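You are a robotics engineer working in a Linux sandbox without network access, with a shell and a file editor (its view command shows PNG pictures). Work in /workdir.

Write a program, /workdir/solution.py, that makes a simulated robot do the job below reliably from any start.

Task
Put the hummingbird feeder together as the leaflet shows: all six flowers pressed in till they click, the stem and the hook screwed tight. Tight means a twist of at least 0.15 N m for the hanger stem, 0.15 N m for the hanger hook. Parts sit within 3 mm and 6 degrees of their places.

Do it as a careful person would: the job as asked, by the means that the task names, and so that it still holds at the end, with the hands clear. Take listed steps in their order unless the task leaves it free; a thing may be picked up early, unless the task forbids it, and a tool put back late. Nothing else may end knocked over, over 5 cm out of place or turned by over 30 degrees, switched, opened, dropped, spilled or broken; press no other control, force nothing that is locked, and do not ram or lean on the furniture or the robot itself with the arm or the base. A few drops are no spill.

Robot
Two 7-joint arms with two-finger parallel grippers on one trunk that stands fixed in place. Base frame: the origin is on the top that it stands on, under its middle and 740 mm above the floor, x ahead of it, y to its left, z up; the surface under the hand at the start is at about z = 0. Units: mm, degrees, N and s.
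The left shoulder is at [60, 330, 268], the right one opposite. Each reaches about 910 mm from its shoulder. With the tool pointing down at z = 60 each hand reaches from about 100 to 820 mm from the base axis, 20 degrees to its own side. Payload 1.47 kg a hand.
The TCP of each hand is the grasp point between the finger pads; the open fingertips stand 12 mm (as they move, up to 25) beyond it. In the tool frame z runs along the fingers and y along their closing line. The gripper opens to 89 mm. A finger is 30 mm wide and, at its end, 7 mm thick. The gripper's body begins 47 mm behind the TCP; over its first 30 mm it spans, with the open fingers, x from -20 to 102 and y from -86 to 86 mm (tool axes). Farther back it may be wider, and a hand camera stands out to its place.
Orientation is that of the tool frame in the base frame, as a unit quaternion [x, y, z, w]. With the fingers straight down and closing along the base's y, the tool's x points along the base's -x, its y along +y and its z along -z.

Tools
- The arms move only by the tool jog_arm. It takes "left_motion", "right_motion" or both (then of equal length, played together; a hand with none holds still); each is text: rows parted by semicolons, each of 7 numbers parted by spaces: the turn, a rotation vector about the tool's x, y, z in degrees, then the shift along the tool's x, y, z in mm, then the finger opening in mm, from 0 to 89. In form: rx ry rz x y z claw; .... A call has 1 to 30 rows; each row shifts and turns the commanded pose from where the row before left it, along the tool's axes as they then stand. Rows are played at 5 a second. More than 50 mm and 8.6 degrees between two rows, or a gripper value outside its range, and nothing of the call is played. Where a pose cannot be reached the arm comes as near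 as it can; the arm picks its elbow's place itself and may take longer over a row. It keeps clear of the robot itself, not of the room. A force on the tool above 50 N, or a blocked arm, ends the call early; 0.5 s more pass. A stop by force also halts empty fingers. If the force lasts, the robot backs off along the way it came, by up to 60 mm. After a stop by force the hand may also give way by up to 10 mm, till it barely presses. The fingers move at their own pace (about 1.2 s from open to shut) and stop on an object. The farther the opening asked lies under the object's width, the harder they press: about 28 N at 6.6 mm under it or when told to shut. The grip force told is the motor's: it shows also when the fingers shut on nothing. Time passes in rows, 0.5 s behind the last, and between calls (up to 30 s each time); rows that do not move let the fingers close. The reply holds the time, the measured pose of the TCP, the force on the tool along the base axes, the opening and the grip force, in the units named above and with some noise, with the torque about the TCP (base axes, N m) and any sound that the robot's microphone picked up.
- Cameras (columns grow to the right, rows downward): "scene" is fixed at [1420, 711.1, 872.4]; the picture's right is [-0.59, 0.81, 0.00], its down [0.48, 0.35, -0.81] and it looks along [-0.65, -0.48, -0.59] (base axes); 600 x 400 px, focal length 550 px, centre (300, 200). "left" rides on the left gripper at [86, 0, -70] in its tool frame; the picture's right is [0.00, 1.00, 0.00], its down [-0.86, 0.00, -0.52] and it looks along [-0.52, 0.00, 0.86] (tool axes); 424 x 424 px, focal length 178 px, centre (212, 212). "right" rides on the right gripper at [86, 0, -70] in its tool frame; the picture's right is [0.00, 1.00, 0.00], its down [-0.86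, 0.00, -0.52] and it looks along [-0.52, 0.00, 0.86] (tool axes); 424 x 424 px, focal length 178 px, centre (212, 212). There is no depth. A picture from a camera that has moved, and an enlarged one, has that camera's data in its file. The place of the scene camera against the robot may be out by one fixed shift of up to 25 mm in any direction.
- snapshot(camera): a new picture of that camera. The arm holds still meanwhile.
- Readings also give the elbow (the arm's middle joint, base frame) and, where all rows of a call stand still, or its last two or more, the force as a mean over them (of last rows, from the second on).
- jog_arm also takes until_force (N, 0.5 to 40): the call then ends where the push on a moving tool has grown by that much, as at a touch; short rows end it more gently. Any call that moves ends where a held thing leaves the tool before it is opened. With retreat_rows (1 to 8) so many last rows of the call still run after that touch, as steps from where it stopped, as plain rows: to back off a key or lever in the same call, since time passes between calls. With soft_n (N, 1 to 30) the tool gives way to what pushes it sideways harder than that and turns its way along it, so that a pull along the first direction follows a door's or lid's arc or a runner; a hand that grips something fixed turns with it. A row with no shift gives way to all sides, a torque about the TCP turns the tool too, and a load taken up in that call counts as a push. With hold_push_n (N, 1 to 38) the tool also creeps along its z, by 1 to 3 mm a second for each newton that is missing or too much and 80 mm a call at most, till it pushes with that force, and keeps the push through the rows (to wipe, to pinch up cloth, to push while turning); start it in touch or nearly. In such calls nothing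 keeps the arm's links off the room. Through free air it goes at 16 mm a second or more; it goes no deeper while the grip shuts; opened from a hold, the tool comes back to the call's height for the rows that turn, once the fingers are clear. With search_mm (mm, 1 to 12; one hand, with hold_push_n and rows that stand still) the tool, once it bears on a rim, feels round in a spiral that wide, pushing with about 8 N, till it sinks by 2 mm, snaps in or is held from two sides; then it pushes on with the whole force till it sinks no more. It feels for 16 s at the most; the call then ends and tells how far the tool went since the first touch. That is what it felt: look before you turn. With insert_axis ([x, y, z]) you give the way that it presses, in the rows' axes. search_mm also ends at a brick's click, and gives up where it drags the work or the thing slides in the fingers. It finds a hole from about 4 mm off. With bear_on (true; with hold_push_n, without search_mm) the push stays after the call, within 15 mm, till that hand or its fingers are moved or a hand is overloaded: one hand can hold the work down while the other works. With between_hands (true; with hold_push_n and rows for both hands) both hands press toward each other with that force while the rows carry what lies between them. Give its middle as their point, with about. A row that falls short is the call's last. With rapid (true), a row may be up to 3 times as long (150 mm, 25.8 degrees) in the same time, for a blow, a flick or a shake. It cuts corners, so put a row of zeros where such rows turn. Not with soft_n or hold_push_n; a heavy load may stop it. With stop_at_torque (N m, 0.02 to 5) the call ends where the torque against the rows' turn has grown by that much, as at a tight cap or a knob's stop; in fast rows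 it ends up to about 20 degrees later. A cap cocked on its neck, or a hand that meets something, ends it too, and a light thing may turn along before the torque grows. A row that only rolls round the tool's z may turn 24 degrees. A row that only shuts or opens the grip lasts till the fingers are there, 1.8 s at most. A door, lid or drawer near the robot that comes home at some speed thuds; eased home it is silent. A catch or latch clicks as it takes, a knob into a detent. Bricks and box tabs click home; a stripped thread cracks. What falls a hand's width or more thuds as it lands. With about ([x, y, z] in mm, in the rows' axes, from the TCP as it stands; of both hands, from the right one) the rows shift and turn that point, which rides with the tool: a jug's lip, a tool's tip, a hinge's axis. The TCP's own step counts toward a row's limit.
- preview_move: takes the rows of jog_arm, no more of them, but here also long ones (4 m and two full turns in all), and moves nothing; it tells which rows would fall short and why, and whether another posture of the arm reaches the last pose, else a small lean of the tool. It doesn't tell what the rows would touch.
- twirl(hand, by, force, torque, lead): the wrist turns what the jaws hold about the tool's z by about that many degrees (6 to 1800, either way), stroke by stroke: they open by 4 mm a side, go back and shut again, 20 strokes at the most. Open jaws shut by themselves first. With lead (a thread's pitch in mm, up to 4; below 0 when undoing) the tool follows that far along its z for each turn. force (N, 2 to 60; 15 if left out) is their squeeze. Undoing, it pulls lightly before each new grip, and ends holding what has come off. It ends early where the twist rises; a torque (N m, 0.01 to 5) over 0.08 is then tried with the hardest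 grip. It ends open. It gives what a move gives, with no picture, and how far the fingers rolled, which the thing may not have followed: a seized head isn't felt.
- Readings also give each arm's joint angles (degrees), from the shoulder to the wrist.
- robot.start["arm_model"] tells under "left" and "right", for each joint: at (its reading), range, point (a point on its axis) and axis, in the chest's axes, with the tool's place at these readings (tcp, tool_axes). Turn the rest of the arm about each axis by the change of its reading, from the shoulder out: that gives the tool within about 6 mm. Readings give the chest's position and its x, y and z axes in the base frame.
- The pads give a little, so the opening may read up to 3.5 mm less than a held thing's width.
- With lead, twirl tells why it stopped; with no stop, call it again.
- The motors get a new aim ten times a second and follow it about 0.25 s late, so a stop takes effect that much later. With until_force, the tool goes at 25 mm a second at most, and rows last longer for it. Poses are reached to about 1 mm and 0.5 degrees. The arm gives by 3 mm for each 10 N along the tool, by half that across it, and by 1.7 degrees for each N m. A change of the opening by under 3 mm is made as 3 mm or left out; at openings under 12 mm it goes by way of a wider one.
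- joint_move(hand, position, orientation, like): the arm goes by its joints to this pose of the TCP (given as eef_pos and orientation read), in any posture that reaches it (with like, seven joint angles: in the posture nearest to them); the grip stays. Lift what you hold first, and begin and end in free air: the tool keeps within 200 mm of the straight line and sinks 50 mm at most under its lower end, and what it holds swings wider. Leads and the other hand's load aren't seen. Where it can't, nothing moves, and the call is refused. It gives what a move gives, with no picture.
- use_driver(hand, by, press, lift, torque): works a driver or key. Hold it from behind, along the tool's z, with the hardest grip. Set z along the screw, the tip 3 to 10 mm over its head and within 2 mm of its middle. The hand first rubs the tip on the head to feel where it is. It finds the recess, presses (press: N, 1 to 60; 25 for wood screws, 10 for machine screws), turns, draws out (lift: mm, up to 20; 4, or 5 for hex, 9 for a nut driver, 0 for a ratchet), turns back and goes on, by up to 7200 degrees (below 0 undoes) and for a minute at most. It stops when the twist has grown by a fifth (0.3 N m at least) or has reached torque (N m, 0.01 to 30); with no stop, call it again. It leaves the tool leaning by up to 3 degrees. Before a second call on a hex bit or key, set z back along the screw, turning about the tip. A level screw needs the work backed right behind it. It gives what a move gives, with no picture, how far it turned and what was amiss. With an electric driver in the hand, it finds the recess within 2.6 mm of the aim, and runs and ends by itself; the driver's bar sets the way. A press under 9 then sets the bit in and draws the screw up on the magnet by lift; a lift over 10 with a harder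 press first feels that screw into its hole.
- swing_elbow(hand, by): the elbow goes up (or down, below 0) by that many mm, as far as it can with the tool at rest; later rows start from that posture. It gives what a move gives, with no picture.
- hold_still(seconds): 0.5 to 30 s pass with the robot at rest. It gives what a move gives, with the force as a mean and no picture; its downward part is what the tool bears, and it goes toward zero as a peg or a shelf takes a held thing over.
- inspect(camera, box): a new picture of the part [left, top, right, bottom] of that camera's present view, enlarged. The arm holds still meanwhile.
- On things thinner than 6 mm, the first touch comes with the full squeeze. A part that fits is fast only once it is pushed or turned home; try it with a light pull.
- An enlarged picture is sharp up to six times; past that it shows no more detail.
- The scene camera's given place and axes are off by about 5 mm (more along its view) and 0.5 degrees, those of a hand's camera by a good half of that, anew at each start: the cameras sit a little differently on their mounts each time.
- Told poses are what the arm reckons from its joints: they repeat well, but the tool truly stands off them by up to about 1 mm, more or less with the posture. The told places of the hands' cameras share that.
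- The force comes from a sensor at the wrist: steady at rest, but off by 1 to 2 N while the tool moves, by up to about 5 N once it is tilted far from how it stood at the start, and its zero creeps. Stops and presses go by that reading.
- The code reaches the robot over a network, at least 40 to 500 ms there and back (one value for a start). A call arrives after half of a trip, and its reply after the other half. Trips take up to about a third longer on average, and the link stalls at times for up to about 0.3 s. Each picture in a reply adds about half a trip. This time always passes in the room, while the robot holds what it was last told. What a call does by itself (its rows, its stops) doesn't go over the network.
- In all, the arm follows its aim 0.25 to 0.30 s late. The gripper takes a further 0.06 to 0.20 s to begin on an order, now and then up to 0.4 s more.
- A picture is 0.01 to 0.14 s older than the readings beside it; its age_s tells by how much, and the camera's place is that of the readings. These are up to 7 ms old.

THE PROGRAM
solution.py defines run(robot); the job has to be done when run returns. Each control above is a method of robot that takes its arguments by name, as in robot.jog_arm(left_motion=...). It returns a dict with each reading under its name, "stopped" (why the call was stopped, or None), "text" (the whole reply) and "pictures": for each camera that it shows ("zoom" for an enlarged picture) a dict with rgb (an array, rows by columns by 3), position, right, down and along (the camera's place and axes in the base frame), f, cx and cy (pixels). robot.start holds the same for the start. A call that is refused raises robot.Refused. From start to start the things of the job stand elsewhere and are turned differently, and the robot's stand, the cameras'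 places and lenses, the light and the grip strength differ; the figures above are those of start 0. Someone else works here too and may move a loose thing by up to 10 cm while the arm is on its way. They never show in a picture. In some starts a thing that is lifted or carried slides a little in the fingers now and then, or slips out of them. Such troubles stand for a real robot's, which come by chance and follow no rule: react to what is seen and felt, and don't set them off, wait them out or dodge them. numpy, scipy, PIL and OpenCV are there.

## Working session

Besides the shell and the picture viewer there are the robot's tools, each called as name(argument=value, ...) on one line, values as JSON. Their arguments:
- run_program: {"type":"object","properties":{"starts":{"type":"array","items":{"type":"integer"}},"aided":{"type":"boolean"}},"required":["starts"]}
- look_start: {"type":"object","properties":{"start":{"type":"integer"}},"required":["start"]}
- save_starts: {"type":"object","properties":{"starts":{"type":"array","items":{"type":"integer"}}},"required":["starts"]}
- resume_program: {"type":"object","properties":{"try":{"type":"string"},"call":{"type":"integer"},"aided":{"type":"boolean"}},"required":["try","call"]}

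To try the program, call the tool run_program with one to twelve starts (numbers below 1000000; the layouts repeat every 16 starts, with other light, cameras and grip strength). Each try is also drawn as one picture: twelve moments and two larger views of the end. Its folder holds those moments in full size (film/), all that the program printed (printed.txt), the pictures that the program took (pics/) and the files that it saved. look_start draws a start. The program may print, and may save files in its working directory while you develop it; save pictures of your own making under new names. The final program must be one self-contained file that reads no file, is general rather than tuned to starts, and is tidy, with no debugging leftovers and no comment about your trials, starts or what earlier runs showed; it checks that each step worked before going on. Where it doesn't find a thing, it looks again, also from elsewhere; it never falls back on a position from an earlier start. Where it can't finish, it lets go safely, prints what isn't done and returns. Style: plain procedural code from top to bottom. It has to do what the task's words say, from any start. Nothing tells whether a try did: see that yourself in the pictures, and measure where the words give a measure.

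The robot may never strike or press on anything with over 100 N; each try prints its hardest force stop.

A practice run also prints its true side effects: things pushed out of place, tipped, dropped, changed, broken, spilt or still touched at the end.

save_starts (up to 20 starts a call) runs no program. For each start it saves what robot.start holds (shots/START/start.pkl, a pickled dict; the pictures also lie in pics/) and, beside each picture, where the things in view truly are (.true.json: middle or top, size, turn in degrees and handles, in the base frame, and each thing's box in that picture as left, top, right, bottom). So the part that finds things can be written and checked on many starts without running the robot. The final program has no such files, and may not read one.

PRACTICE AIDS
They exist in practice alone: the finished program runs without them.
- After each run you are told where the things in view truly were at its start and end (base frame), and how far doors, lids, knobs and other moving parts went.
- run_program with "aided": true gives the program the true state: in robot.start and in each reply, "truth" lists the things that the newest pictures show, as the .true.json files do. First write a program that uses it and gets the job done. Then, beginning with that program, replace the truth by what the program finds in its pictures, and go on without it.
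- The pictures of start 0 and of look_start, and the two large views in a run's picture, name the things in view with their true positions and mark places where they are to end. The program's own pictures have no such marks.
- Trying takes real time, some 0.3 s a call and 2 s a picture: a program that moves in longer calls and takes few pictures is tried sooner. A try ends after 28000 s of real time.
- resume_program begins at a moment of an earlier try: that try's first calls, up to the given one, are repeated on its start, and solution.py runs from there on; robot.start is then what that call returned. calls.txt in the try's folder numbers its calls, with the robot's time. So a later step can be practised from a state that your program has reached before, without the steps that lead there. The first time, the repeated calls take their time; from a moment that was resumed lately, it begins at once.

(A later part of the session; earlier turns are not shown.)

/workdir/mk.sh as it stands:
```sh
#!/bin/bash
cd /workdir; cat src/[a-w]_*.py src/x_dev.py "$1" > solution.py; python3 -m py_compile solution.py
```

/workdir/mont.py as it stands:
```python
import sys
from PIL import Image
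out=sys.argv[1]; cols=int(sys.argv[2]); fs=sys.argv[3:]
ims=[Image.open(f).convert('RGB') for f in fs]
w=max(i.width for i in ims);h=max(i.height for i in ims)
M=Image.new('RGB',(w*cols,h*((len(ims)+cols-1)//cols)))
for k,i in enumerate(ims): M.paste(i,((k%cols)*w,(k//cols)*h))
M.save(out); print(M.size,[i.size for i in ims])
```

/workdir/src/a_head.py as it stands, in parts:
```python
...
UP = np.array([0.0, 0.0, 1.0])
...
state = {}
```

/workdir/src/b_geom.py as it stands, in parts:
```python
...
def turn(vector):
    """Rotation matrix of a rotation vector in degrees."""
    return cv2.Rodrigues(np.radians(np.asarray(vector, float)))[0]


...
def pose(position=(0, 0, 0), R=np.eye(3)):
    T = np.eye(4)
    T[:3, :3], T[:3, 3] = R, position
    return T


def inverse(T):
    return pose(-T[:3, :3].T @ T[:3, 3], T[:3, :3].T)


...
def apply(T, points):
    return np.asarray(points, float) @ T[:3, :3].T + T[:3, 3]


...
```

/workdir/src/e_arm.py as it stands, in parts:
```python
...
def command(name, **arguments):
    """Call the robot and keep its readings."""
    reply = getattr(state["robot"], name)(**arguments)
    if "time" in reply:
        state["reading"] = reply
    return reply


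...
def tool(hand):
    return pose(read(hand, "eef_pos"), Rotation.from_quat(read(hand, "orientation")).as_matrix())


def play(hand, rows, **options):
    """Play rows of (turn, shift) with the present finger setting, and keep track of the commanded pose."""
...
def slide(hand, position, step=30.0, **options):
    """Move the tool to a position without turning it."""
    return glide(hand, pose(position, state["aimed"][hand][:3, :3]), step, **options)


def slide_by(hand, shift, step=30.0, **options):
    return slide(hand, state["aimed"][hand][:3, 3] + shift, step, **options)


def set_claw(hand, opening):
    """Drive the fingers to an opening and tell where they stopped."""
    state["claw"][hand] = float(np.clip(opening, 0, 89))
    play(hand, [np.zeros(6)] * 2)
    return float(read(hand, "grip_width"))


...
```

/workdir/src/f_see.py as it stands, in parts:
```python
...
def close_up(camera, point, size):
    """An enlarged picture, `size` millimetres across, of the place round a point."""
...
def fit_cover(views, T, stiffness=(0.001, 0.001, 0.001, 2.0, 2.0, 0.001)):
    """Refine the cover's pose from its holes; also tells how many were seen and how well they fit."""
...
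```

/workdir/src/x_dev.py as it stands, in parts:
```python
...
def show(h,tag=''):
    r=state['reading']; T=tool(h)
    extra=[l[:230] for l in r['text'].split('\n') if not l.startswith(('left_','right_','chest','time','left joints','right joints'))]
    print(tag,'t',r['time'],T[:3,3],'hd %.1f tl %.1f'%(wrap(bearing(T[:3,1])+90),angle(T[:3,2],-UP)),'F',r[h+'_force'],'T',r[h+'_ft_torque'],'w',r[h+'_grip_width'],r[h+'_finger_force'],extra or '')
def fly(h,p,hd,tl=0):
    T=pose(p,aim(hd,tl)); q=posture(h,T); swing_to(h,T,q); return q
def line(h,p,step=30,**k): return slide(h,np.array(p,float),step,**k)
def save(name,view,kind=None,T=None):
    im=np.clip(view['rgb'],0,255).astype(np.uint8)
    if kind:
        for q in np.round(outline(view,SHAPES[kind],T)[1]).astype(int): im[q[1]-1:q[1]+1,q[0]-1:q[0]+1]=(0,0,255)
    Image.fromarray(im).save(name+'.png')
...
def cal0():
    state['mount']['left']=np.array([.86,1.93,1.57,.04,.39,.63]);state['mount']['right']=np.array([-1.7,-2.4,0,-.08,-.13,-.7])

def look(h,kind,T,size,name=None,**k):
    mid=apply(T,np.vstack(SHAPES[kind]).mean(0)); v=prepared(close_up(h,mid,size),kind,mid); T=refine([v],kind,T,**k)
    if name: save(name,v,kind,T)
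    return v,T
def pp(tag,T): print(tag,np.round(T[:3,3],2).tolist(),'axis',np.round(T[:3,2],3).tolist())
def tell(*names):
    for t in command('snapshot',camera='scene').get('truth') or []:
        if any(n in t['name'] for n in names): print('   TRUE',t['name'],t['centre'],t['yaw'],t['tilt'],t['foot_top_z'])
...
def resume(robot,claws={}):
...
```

resume_program(try="010_start0", call=62, aided=true)

```text
start 0: the program ran to its end; ended at 131 s after 37 calls; force stops 0; side effects: none; picture: runs/011_start0/film.png
truly, at the start (base frame, mm): feeder dish middle [552.0, -6.0, 30.0], turned 171.0 degrees; feeder cover middle [634.0, -293.0, 24.0], turned 106.0 degrees; ant moat middle [480.0, 296.0, 25.0], turned 151.0 degrees; feeder flower middle [600.0, 166.0, 22.0], turned 27.0 degrees; feeder flower middle [569.0, 440.0, 22.0], turned 136.0 degrees; feeder flower middle [364.0, 298.0, 22.0], turned 148.0 degrees; feeder flower middle [365.0, 194.0, 19.0], turned 84.0 degrees; feeder flower middle [446.0, 147.0, 9.0], turned -106.0 degrees; feeder flower middle [664.0, 431.0, 22.0], turned 134.0 degrees; hanger stem middle [450.0, 220.0, 65.0], turned 90.0 degrees; hanger hook middle [690.0, 279.0, 12.0], turned -108.0 degrees; feeder leaflet middle [202.0, 8.0, 133.0], turned 81.0 degrees; white peg board middle [520.0, 305.0, 12.0], turned 90.0 degrees
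truly, at the end (base frame, mm): feeder dish middle [555.0, -6.0, 30.0], turned 171.0 degrees; feeder cover middle [556.0, -6.0, 41.0], turned 106.0 degrees; ant moat middle [480.0, 296.0, 25.0], turned 151.0 degrees; feeder flower middle [600.0, 166.0, 22.0], turned 27.0 degrees; feeder flower middle [541.0, 46.0, 43.0], turned 97.0 degrees; feeder flower middle [364.0, 298.0, 22.0], turned 148.0 degrees; feeder flower middle [365.0, 194.0, 19.0], turned 84.0 degrees; feeder flower middle [593.0, 33.0, 43.0], turned -98.0 degrees; feeder flower middle [664.0, 431.0, 22.0], turned 134.0 degrees; hanger stem middle [450.0, 220.0, 65.0], turned 90.0 degrees; hanger hook middle [690.0, 279.0, 12.0], turned -108.0 degrees; white peg board middle [520.0, 305.0, 12.0], turned 90.0 degrees; feeder leaflet middle [202.0, 8.0, 133.0], turned 81.0 degrees; white cutting board middle [537.0, -344.0, 5.0], turned 95.0 degrees
12.1  18.1   0.7 102.5  58.8  61.9 -92.4]
 t 94.8 [596.2  49.  248.7] hd -79.9 tl 50.8 F [4.0, -0.7, -1.7] T [-0.14, 0.35, -0.45] w 28.9 28.0 
 t 96.7 [595.5  48.8 118.9] hd -79.8 tl 50.8 F [3.9, -0.7, -1.5] T [-0.11, 0.36, -0.45] w 28.9 27.9 
[  11.    29.6    3.4  106.    66.2   53.2 -107. ]
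C [555.19, -6.87, 26.54] axis [-0.0, -0.001, 1.0]
4 0.017965966743205154
H [-22.58, -1.22, 34.51] axis [0.797, 0.065, -0.6]
F [590.66, 36.02, 79.97] axis [0.152, -0.031, 0.988]
depth -2.1 t 100.2 [597.9  44.4  80.1] hd -79.8 tl 50.8 F [4.0, -0.6, -1.5] T [-0.13, 0.38, -0.46] w 28.9 28.0 
depth -1.4 t 101.3 [597.8  44.2  79.4] hd -79.8 tl 50.8 F [4.0, -0.7, -1.3] T [-0.08, 0.37, -0.46] w 28.9 28.2 
depth -0.2 t 102.3 [597.9  44.5  78.2] hd -79.8 tl 50.8 F [4.0, -0.8, -1.4] T [-0.09, 0.36, -0.46] w 28.9 27.7 
depth 0.3 t 103.4 [598.   44.5  77.7] hd -79.8 tl 50.8 F [3.8, -0.8, -0.2] T [-0.1, 0.38, -0.46] w 28.9 28.1 
depth 0.3 t 104.5 [598.1  44.5  77.7] hd -79.9 tl 50.9 F [3.3, -0.6, 1.3] T [-0.13, 0.4, -0.45] w 28.9 27.8 
depth 0.3 t 105.6 [598.2  44.5  77.7] hd -79.9 tl 50.9 F [2.5, -0.4, 3.0] T [-0.12, 0.44, -0.45] w 28.9 27.9 
depth 0.4 t 106.7 [598.4  44.6  77.6] hd -79.9 tl 50.8 F [2.1, -0.1, 4.4] T [-0.12, 0.46, -0.45] w 28.9 27.6 
   TRUE feeder cover [556.0, -6.0, 41.0] 106.0 0 [27.0, 54.0]
   TRUE feeder flower [600.0, 166.0, 22.0] 27.0 0 [10.0, 33.0]
   TRUE feeder flower [541.0, 46.0, 43.0] 97.0 0 [31.0, 54.0]
   TRUE feeder flower [364.0, 298.0, 22.0] 148.0 0 [10.0, 33.0]
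   TRUE feeder flower [365.0, 194.0, 19.0] 84.0 59 [1.0, 37.0]
   TRUE feeder flower [593.0, 33.0, 44.0] -98.0 0 [32.0, 55.0]
   TRUE feeder flower [664.0, 431.0, 22.0] 134.0 0 [10.0, 33.0]
 t 125.8 [593.4  32.3  79.7] hd 29.8 tl 0.2 F [0.3, 0.2, 3.1] T [0.0, 0.02, -0.01] w 0.0 21.8 
 t 129.1 [593.7  32.4  78.5] hd 29.8 tl 0.0 F [0.9, 0.4, 1.0] T [0.0, 0.05, -0.01] w 0.0 21.9 ['heard: snap', "stopped in row 13 (right hand): the force on the tool changed by as much as was asked; the commanded pose now lies on the row's line, as far along as the tool got"]
   TRUE feeder cover [556.0, -6.0, 41.0] 106.0 0 [27.0, 54.0]
   TRUE feeder flower [600.0, 166.0, 22.0] 27.0 0 [10.0, 33.0]
   TRUE feeder flower [541.0, 46.0, 43.0] 97.0 0 [31.0, 54.0]
   TRUE feeder flower [364.0, 298.0, 22.0] 148.0 0 [10.0, 33.0]
   TRUE feeder flower [365.0, 194.0, 19.0] 84.0 59 [1.0, 37.0]
   TRUE feeder flower [593.0, 33.0, 43.0] -98.0 0 [31.0, 54.0]
   TRUE feeder flower [664.0, 431.0, 22.0] 134.0 0 [10.0, 33.0]
```

```bash
cd /workdir; R=runs/011_start0; head -6 $R/printed.txt | cut -c1-170; python3 mont.py v/a.png 3 $R/b.png $R/c.png $R/sc0.png $R/d.png $R/e.png $R/sc1.png
```

```text
 t 87.6 [456.9 138.9  36.2] hd -36.6 tl 0.1 F [-0.1, 0.0, 0.5] T [0.0, -0.02, 0.01] w 38.0 0.1 
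F [438.59, 152.23, 2.81] axis [0.671, -0.486, 0.56]
 t 89.8 [456.9 138.8  36. ] hd -36.6 tl 0.1 F [-0.1, -0.1, 0.4] T [0.0, -0.01, 0.01] w 28.9 28.0 
H0 [-22.68, 0.2, 33.21] axis [0.828, -0.011, -0.561]
H [-28.14, -3.76, 43.49] axis [0.747, 0.209, -0.631]
[ 12.1  18.1   0.7 102.5  58.8  61.9 -92.4]
(1800, 848) [(424, 424), (424, 424), (600, 400), (424, 424), (424, 424), (600, 400)]
```

View /workdir/v/a.png

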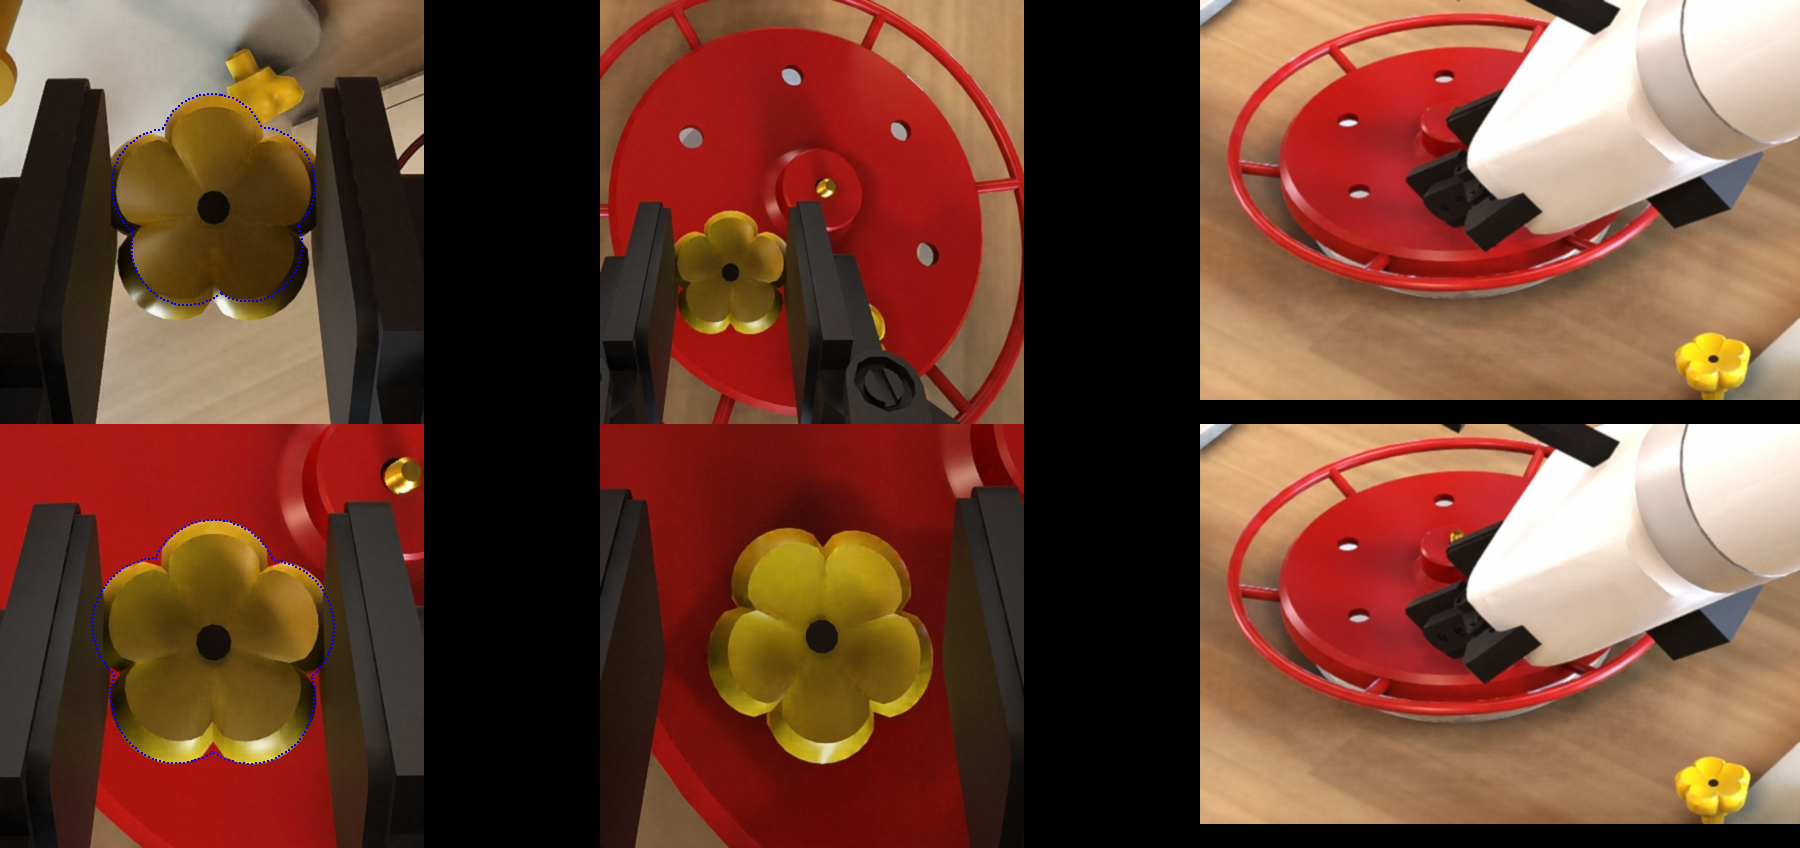

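```bash
cd /workdir
tail -1 runs/011_start0/calls.txt
cat > e.py <<'E'
def run(robot):
    resume(robot,dict(left=38,right=0)); cal0(); h='right'
    slide_by(h,UP*100); fly('left',[400,560,280],30)
    fly(h,[450,220,200],60); set_claw(h,60); line(h,[450,220,160])
    v,S=look(h,'stem',pose([450,220,10]),150,'a',stiffness=(.1,1)); pp('S',S)
    set_claw(h,36); slide(h,S[:3,3]+UP*(57+25),8); v,S=look(h,'stem',S,130,'b',stiffness=(.1,1)); pp('S',S)
    set_claw(h,0); show(h); H=inverse(tool(h))@S; pp('H0',H)
    slide_by(h,UP*15,3); show(h); slide_by(h,UP*85); v,S=look(h,'stem',tool(h)@H,130,'c'); H=inverse(tool(h))@S; pp('H',H)
    save('peg',close_up(h,np.array([450,220,10.]),80))
    fly(h,[555,-6,170],55)
    C=pose([555.3,-6.3,26.6],turn(UP*46.5)); v=close_up(h,np.array([554,0,40.]),170); C,n,e=fit_cover([v],C); pp('C',C); print(n,e); save('d',v)
    top=C[:3,3]+UP*33
    slide(h,top+UP*3-tool(h)[:3,:3]@H[:3,3]); save('sc0',close_up('scene',top,100))
    slide_by(h,-UP*10,1,until_force=3); show(h,'depth %.1f'%(top[2]-apply(tool(h),H[:3,3])[2])); save('sc1',close_up('scene',top,100))
    tell('stem','cover','dish')
    play(h,[np.zeros(6)]*3,hold_push_n=6); show(h,'depth %.1f'%(top[2]-apply(tool(h),H[:3,3])[2]))
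    for k in range(3):
        play(h,[np.array([0,0,15,0,0,0])]*3,hold_push_n=6); show(h,'depth %.1f'%(top[2]-apply(tool(h),H[:3,3])[2]))
    tell('stem','cover','dish')
    command('twirl',hand=h,by=1800,force=15,torque=.22,lead=1.0); show(h,'depth %.1f'%(top[2]-apply(tool(h),H[:3,3])[2])); print(state['reading']['text'][-500:])
    tell('stem','cover','dish'); save('sc2',close_up('scene',top,100))
E
./mk.sh e.py
```

```text
99 130.5 s snapshot
```

resume_program(try="011_start0", call=99, aided=true)

```text
start 0: the program ran to its end; ended at 181 s after 29 calls; force stops 0; side effects: none; picture: runs/012_start0/film.png
truly, at the start (base frame, mm): feeder dish middle [552.0, -6.0, 30.0], turned 171.0 degrees; feeder cover middle [634.0, -293.0, 24.0], turned 106.0 degrees; ant moat middle [480.0, 296.0, 25.0], turned 151.0 degrees; feeder flower middle [600.0, 166.0, 22.0], turned 27.0 degrees; feeder flower middle [569.0, 440.0, 22.0], turned 136.0 degrees; feeder flower middle [364.0, 298.0, 22.0], turned 148.0 degrees; feeder flower middle [365.0, 194.0, 19.0], turned 84.0 degrees; feeder flower middle [446.0, 147.0, 9.0], turned -106.0 degrees; feeder flower middle [664.0, 431.0, 22.0], turned 134.0 degrees; hanger stem middle [450.0, 220.0, 65.0], turned 90.0 degrees; hanger hook middle [690.0, 279.0, 12.0], turned -108.0 degrees; feeder leaflet middle [202.0, 8.0, 133.0], turned 81.0 degrees; white peg board middle [520.0, 305.0, 12.0], turned 90.0 degrees
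truly, at the end (base frame, mm): feeder dish middle [554.0, -7.0, 30.0], turned 171.0 degrees; feeder cover middle [554.0, -8.0, 41.0], turned 106.0 degrees; ant moat middle [480.0, 296.0, 25.0], turned 151.0 degrees; feeder flower middle [600.0, 166.0, 22.0], turned 27.0 degrees; feeder flower middle [540.0, 44.0, 43.0], turned 97.0 degrees; feeder flower middle [364.0, 298.0, 22.0], turned 148.0 degrees; feeder flower middle [365.0, 194.0, 19.0], turned 84.0 degrees; feeder flower middle [592.0, 31.0, 43.0], turned -98.0 degrees; feeder flower middle [664.0, 431.0, 22.0], turned 134.0 degrees; hanger stem middle [501.0, -80.0, 49.0], turned -22.0 degrees; hanger hook middle [690.0, 279.0, 12.0], turned -108.0 degrees; white peg board middle [520.0, 305.0, 12.0], turned 90.0 degrees; feeder leaflet middle [202.0, 8.0, 133.0], turned 81.0 degrees; white cutting board middle [537.0, -344.0, 5.0], turned 95.0 degrees
S [447.96, 215.57, 5.97] axis [0.015, 0.028, 0.999]
S [447.19, 214.0, 8.02] axis [0.029, 0.067, 0.997]
 t 145.7 [448.8 215.1  88.4] hd 60.1 tl 0.2 F [0.3, 0.0, 0.1] T [0.02, 0.03, -0.01] w 19.8 27.8 
H0 [-1.98, -0.79, 80.37] axis [0.076, -0.009, -0.997]
 t 147.8 [448.5 214.7 103.2] hd 60.1 tl 0.1 F [0.3, 0.3, -1.5] T [-0.06, 0.03, -0.01] w 19.8 28.1 
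H [-1.33, -0.98, 79.72] axis [0.071, 0.01, -0.997]
C [556.09, -5.89, 26.38] axis [0.0, -0.001, 1.0]
3 0.04636856096630227
depth 1.5 t 155.8 [557.9  -4.6 137.6] hd 55.1 tl 0.2 F [0.4, 0.4, 0.6] T [-0.01, 0.03, 0.0] w 19.8 27.6 ["stopped in row 9 (right hand): the force on the tool changed by as much as was asked; the commanded pose now lies on the row's line, as far along as the tool got"]
   TRUE feeder dish [555.0, -6.0, 30.0] 171.0 0 [0.0, 60.0]
   TRUE feeder cover [556.0, -6.0, 41.0] 106.0 0 [27.0, 54.0]
   TRUE hanger stem [560.0, -1.0, 115.0] 85.0 1 [59.0, 170.0]
depth 1.6 t 157.8 [558.   -4.4 137.5] hd 55.2 tl 0.3 F [0.0, 0.2, 4.3] T [0.0, 0.05, 0.0] w 19.8 27.6 
depth 1.6 t 159.0 [559.4  -5.5 137.5] hd 9.9 tl 0.3 F [0.3, -0.8, 5.2] T [-0.06, 0.03, 0.0] w 19.4 27.9 
depth 1.6 t 160.3 [559.3  -5.8 137.5] hd -34.9 tl 0.4 F [0.4, -1.3, 5.4] T [-0.14, 0.04, -0.01] w 19.4 27.7 
depth 1.6 t 161.6 [558.9  -5.1 137.5] hd -80.0 tl 0.1 F [-1.3, -1.2, 6.2] T [-0.03, 0.08, -0.01] w 19.4 28.1 
   TRUE feeder dish [555.0, -6.0, 30.0] 171.0 0 [0.0, 60.0]
   TRUE feeder cover [556.0, -6.0, 41.0] 106.0 0 [27.0, 54.0]
   TRUE hanger stem [560.0, -11.0, 115.0] -49.0 1 [59.0, 171.0]
depth 4.6 t 180.2 [559.7  -5.3 134.5] hd 39.9 tl 0.2 F [0.1, 0.0, -0.1] T [0.02, 0.01, 0.0] w 0.0 22.9 ['fingers rolled: 60.0', 'strokes: 1', 'stopped: the grip shut on nothing']
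4.9]
right_eef_pos: [559.7, -5.3, 134.5]
right_orientation: [0.94, 0.341, -0.002, 0.0]
right_force: [0.1, 0.0, -0.1]
right_mean force: [-0.02, -0.2, -0.03]
right_ft_torque: [0.02, 0.01, 0.0]
right_grip_width: 0.0
right_finger_force: 22.9
right_joint angles: [32.5, 29.3, 0.6, 92.7, -0.2, 58.1, -6.8]
right_elbow: [219.1, -227.9, 497.9]
chest position: [-0.1, 0.2, 268.1]
chest axes: [[1.0, 0.0, 0.0], [0.0, 1.0, 0.0], [0.0, 0.0, 1.0]]
fingers rolled: 60.0
strokes: 1
stopped: the grip shut on nothing
   TRUE feeder dish [554.0, -7.0, 30.0] 171.0 0 [0.0, 60.0]
   TRUE feeder cover [554.0, -8.0, 41.0] 106.0 0 [27.0, 54.0]
   TRUE hanger stem [501.0, -80.0, 49.0] -22.0 95 [29.0, 69.0]
```

```bash
cd /workdir; ls; cat mk.sh; wc -l src/*; ls runs
```

```text
__pycache__
cal1.py
e.py
fitshape.py
lib0.py
mk.sh
mont.py
pics
runs
shots
shp.py
solution.py
src
start0
v
#!/bin/bash
cd /workdir; cat src/[a-w]_*.py src/x_dev.py "$1" > solution.py; python3 -m py_compile solution.py
   11 src/a_head.py
   58 src/b_geom.py
   34 src/c_shapes.py
   92 src/d_fit.py
  132 src/e_arm.py
  115 src/f_see.py
   43 src/x_dev.py
  485 total
002_start1
003_start0
004_start0
005_start0
006_start0
007_start0
008_start0
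009_start0
010_start0
011_start0
012_start0
```

```bash
cd /workdir; cat src/a_head.py src/b_geom.py src/c_shapes.py src/d_fit.py
```

```text
import cv2
import numpy as np
from scipy import ndimage
from scipy.spatial.transform import Rotation

UP = np.array([0.0, 0.0, 1.0])
MOUNT = np.array([86.0, 0.0, -70.0])
HANDS = ("left", "right")
CAMERA_AXES = np.array([[0.0, 1.0, 0.0], [-0.856, 0.0, -0.517], [-0.517, 0.0, 0.856]])

state = {}


# ---------------------------------------------------------------- geometry

def unit(v):
    return v / np.linalg.norm(v)


def wrap(degrees):
    return (degrees + 180) % 360 - 180


def turn(vector):
    """Rotation matrix of a rotation vector in degrees."""
    return cv2.Rodrigues(np.radians(np.asarray(vector, float)))[0]


def turn_vector(R):
    return Rotation.from_matrix(R).as_rotvec(degrees=True)


def angle(a, b):
    return np.degrees(np.arctan2(np.linalg.norm(np.cross(a, b)), a @ b))


def bearing(v):
    return np.degrees(np.arctan2(v[1], v[0]))


def swing(a, b):
    """The shortest rotation that takes direction a to direction b."""
    axis = np.cross(a, b)
    if np.linalg.norm(axis) < 1e-9:
        axis = np.cross(a, [0.6, 0.8, 0.0])
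    return turn(unit(axis) * angle(a, b))


def pose(position=(0, 0, 0), R=np.eye(3)):
    T = np.eye(4)
    T[:3, :3], T[:3, 3] = R, position
    return T


def inverse(T):
    return pose(-T[:3, :3].T @ T[:3, 3], T[:3, :3].T)


def shifted(T, by):
    return pose(T[:3, 3] + by, T[:3, :3])


def apply(T, points):
    return np.asarray(points, float) @ T[:3, :3].T + T[:3, 3]


def aim(heading, tilt=0.0):
    """Tool orientation: camera side toward `heading`, fingers raised that way by `tilt`."""
    return turn(UP * heading) @ turn([0, -tilt, 0]) @ np.diag([1.0, -1.0, -1.0])


# ---------------------------------------------------------------- shapes of the parts
# A shape is a list of convex pieces. Its origin is the middle of its foot, its z its axis.

def lathe(profile, centre=(0.0, 0.0), sides=32):
    a = np.linspace(0, 2 * np.pi, sides, endpoint=False)
    return np.vstack([np.column_stack([centre[0] + r * np.cos(a), centre[1] + r * np.sin(a), 0 * a + z])
                      for r, z in profile])


def circle(radius, count, first=0.0):
    a = np.radians(first) + np.arange(count) * 2 * np.pi / count
    return np.column_stack([radius * np.cos(a), radius * np.sin(a), 0 * a])


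def wire(corners, radius):
    ball = lathe([(radius * np.cos(a), radius * np.sin(a)) for a in np.radians([-75, -40, 0, 40, 75])], sides=10)
    return [np.vstack([ball + a, ball + b]) for a, b in zip(corners, corners[1:])]


PETAL = [(4.8, 13.2), (7.55, 16.8), (8.3, 20.7), (6.2, 23.1)]
BOW = [(12.9 * np.sin(a), 0, 37.9 - 12.9 * np.cos(a)) for a in np.radians(np.linspace(43, 269, 8))]
SHAPES = {
    "flower": [lathe([(3.8, 0), (4.35, 0.6), (4.35, 10)]), lathe([(7.85, 8), (9.1, 14)])]
              + [lathe(PETAL, centre) for centre in circle(7.65, 5)],
    "hook": [lathe([(10.3, 0), (11, 0.7), (11, 10.5), (10.3, 11.2), (1.5, 15.5)])]
            + wire([(0, 0, 13.5), (0, 0, 21.6)] + BOW, 2.15),
    "moat": [lathe([(26.9, 3), (28, 27)], sides=48), lathe([(8, 0), (8, 30)])],
    "stem": [lathe([(12, 0), (12.8, 0.8), (12.8, 13.3), (12, 14.1)]), lathe([(9, 14), (5, 19)]),
             lathe([(5, 14), (5, 72)]), lathe([(10, 71.3), (10, 75.4)]), lathe([(2.8, 75), (2.8, 109.3), (1.8, 110.5)])],
    "post": [lathe([(11.1, 4.2), (8, 35.8)]), lathe([(2.8, 35), (2.8, 58.6), (1.8, 59.8)])],
}
HOLES = circle(54.1, 6) + 11.0 * UP


# ---------------------------------------------------------------- fitting shapes to pictures

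def project(view, points):
    local = (np.asarray(points, float) - view["origin"]) @ view["axes"].T
    return view["f"] * local[..., :2] / local[..., 2:] + view["centre"]


def ray(view, pixels):
    flat = (np.asarray(pixels, float) - view["centre"]) / view["f"]
    return np.concatenate([flat, np.ones_like(flat[..., :1])], -1) @ view["axes"]


def at_height(view, pixels, z):
    direction = ray(view, pixels)
    return view["origin"] + direction * (z - view["origin"][2]) / direction[..., 2:]


def scale_at(view, point):
    """Pixels per millimetre at a point."""
    return view["f"] / ((point - view["origin"]) @ view["axes"][2])


def sample(image, pixels):
    pixels = np.ascontiguousarray(pixels, np.float32)
    return cv2.remap(image, pixels, None, cv2.INTER_LINEAR, borderMode=cv2.BORDER_REPLICATE)


def within(view, pixels, margin=0):
    height, width = view["rgb"].shape[:2]
    return ((pixels >= margin) & (pixels <= [width - 1 - margin, height - 1 - margin])).all(-1)


def silhouette(view, pieces, T):
    """Mask of a shape, and the hull of each of its convex pieces."""
    mask = np.zeros(view["rgb"].shape[:2], np.uint8)
    hulls = []
    for piece in pieces:
        pixels = np.clip(project(view, apply(T, piece)), -5000, 5000)
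        order = cv2.convexHull(pixels.astype(np.float32), returnPoints=False)[:, 0]
        cv2.fillConvexPoly(mask, np.round(pixels[order] * 16).astype(np.int32), 1, shift=4)
        order = np.append(order, order[0])
        hulls.append((piece[order], pixels[order]))
    return mask, hulls


def outline(view, pieces, T):
    """Points on the outline of a shape: in its own frame, as pixels, and their normals."""
    mask, hulls = silhouette(view, pieces, T)
    found = []
    for points, pixels in hulls:
        sides = np.diff(pixels, axis=0)
        lengths = np.linalg.norm(sides, axis=1) + 1e-9
        ends = np.cumsum(lengths)
        along = np.arange(0, ends[-1], 4.0)
        k = np.searchsorted(ends, along)
        back = ((ends[k] - along) / lengths[k])[:, None]
        normals = sides[k, ::-1] * [1, -1] / lengths[k, None]
        found.append(np.hstack([points[k] * back + points[k + 1] * (1 - back), normals]))
    points, normals = np.hsplit(np.vstack(found), [3])
    pixels = project(view, apply(T, points))
    keep = within(view, pixels, 4) & (sample(mask, (pixels + 2.5 * normals)[None])[0] == 0)
    return points[keep], pixels[keep], normals[keep]


def find_edges(view, pixels, normals, reach):
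    """Along each normal, the offset to where the part's colour ends, and whether it does."""
    steps = np.arange(-int(reach) - 5, int(reach) + 6)
    lines = pixels[:, None] + normals[:, None] * steps[:, None]
    inside = sample(view["mask"], lines) > 0.5
    ends = inside[:, 4:-5] & ~inside[:, 5:-4]
    k = np.where(ends, np.abs(steps[4:-5]), 1e3).argmin(1) + 4
    rows = np.arange(len(k))
    change = np.linalg.norm(np.diff(sample(view["rgb"], lines), axis=1), axis=2)
    near = k[:, None] + np.arange(-3, 4)
    weight = change[rows[:, None], near] ** 3 + 1e-9
    offsets = (weight * (steps[near] + 0.5)).sum(1) / weight.sum(1)
    hidden = sample(view["hidden"], lines)[rows, k + 4] > 0
    return offsets, ends.any(1) & ~hidden & within(view, lines[rows, k], 3)


def edge_planes(view, pieces, T, reach):
    """Outline points of a shape, each with the plane through the camera that it should lie in."""
    points, pixels, normals = outline(view, pieces, T)
    if len(points) == 0:
        return points, points
    offsets, good = find_edges(view, pixels, normals, reach * scale_at(view, T[:3, 3]))
    flat = (pixels + normals * offsets[:, None] - view["centre"]) / view["f"]
    planes = np.column_stack([normals, -(normals * flat).sum(1)]) @ view["axes"]
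    planes /= np.linalg.norm(planes, axis=1, keepdims=True)
    return points[good], planes[good]
```

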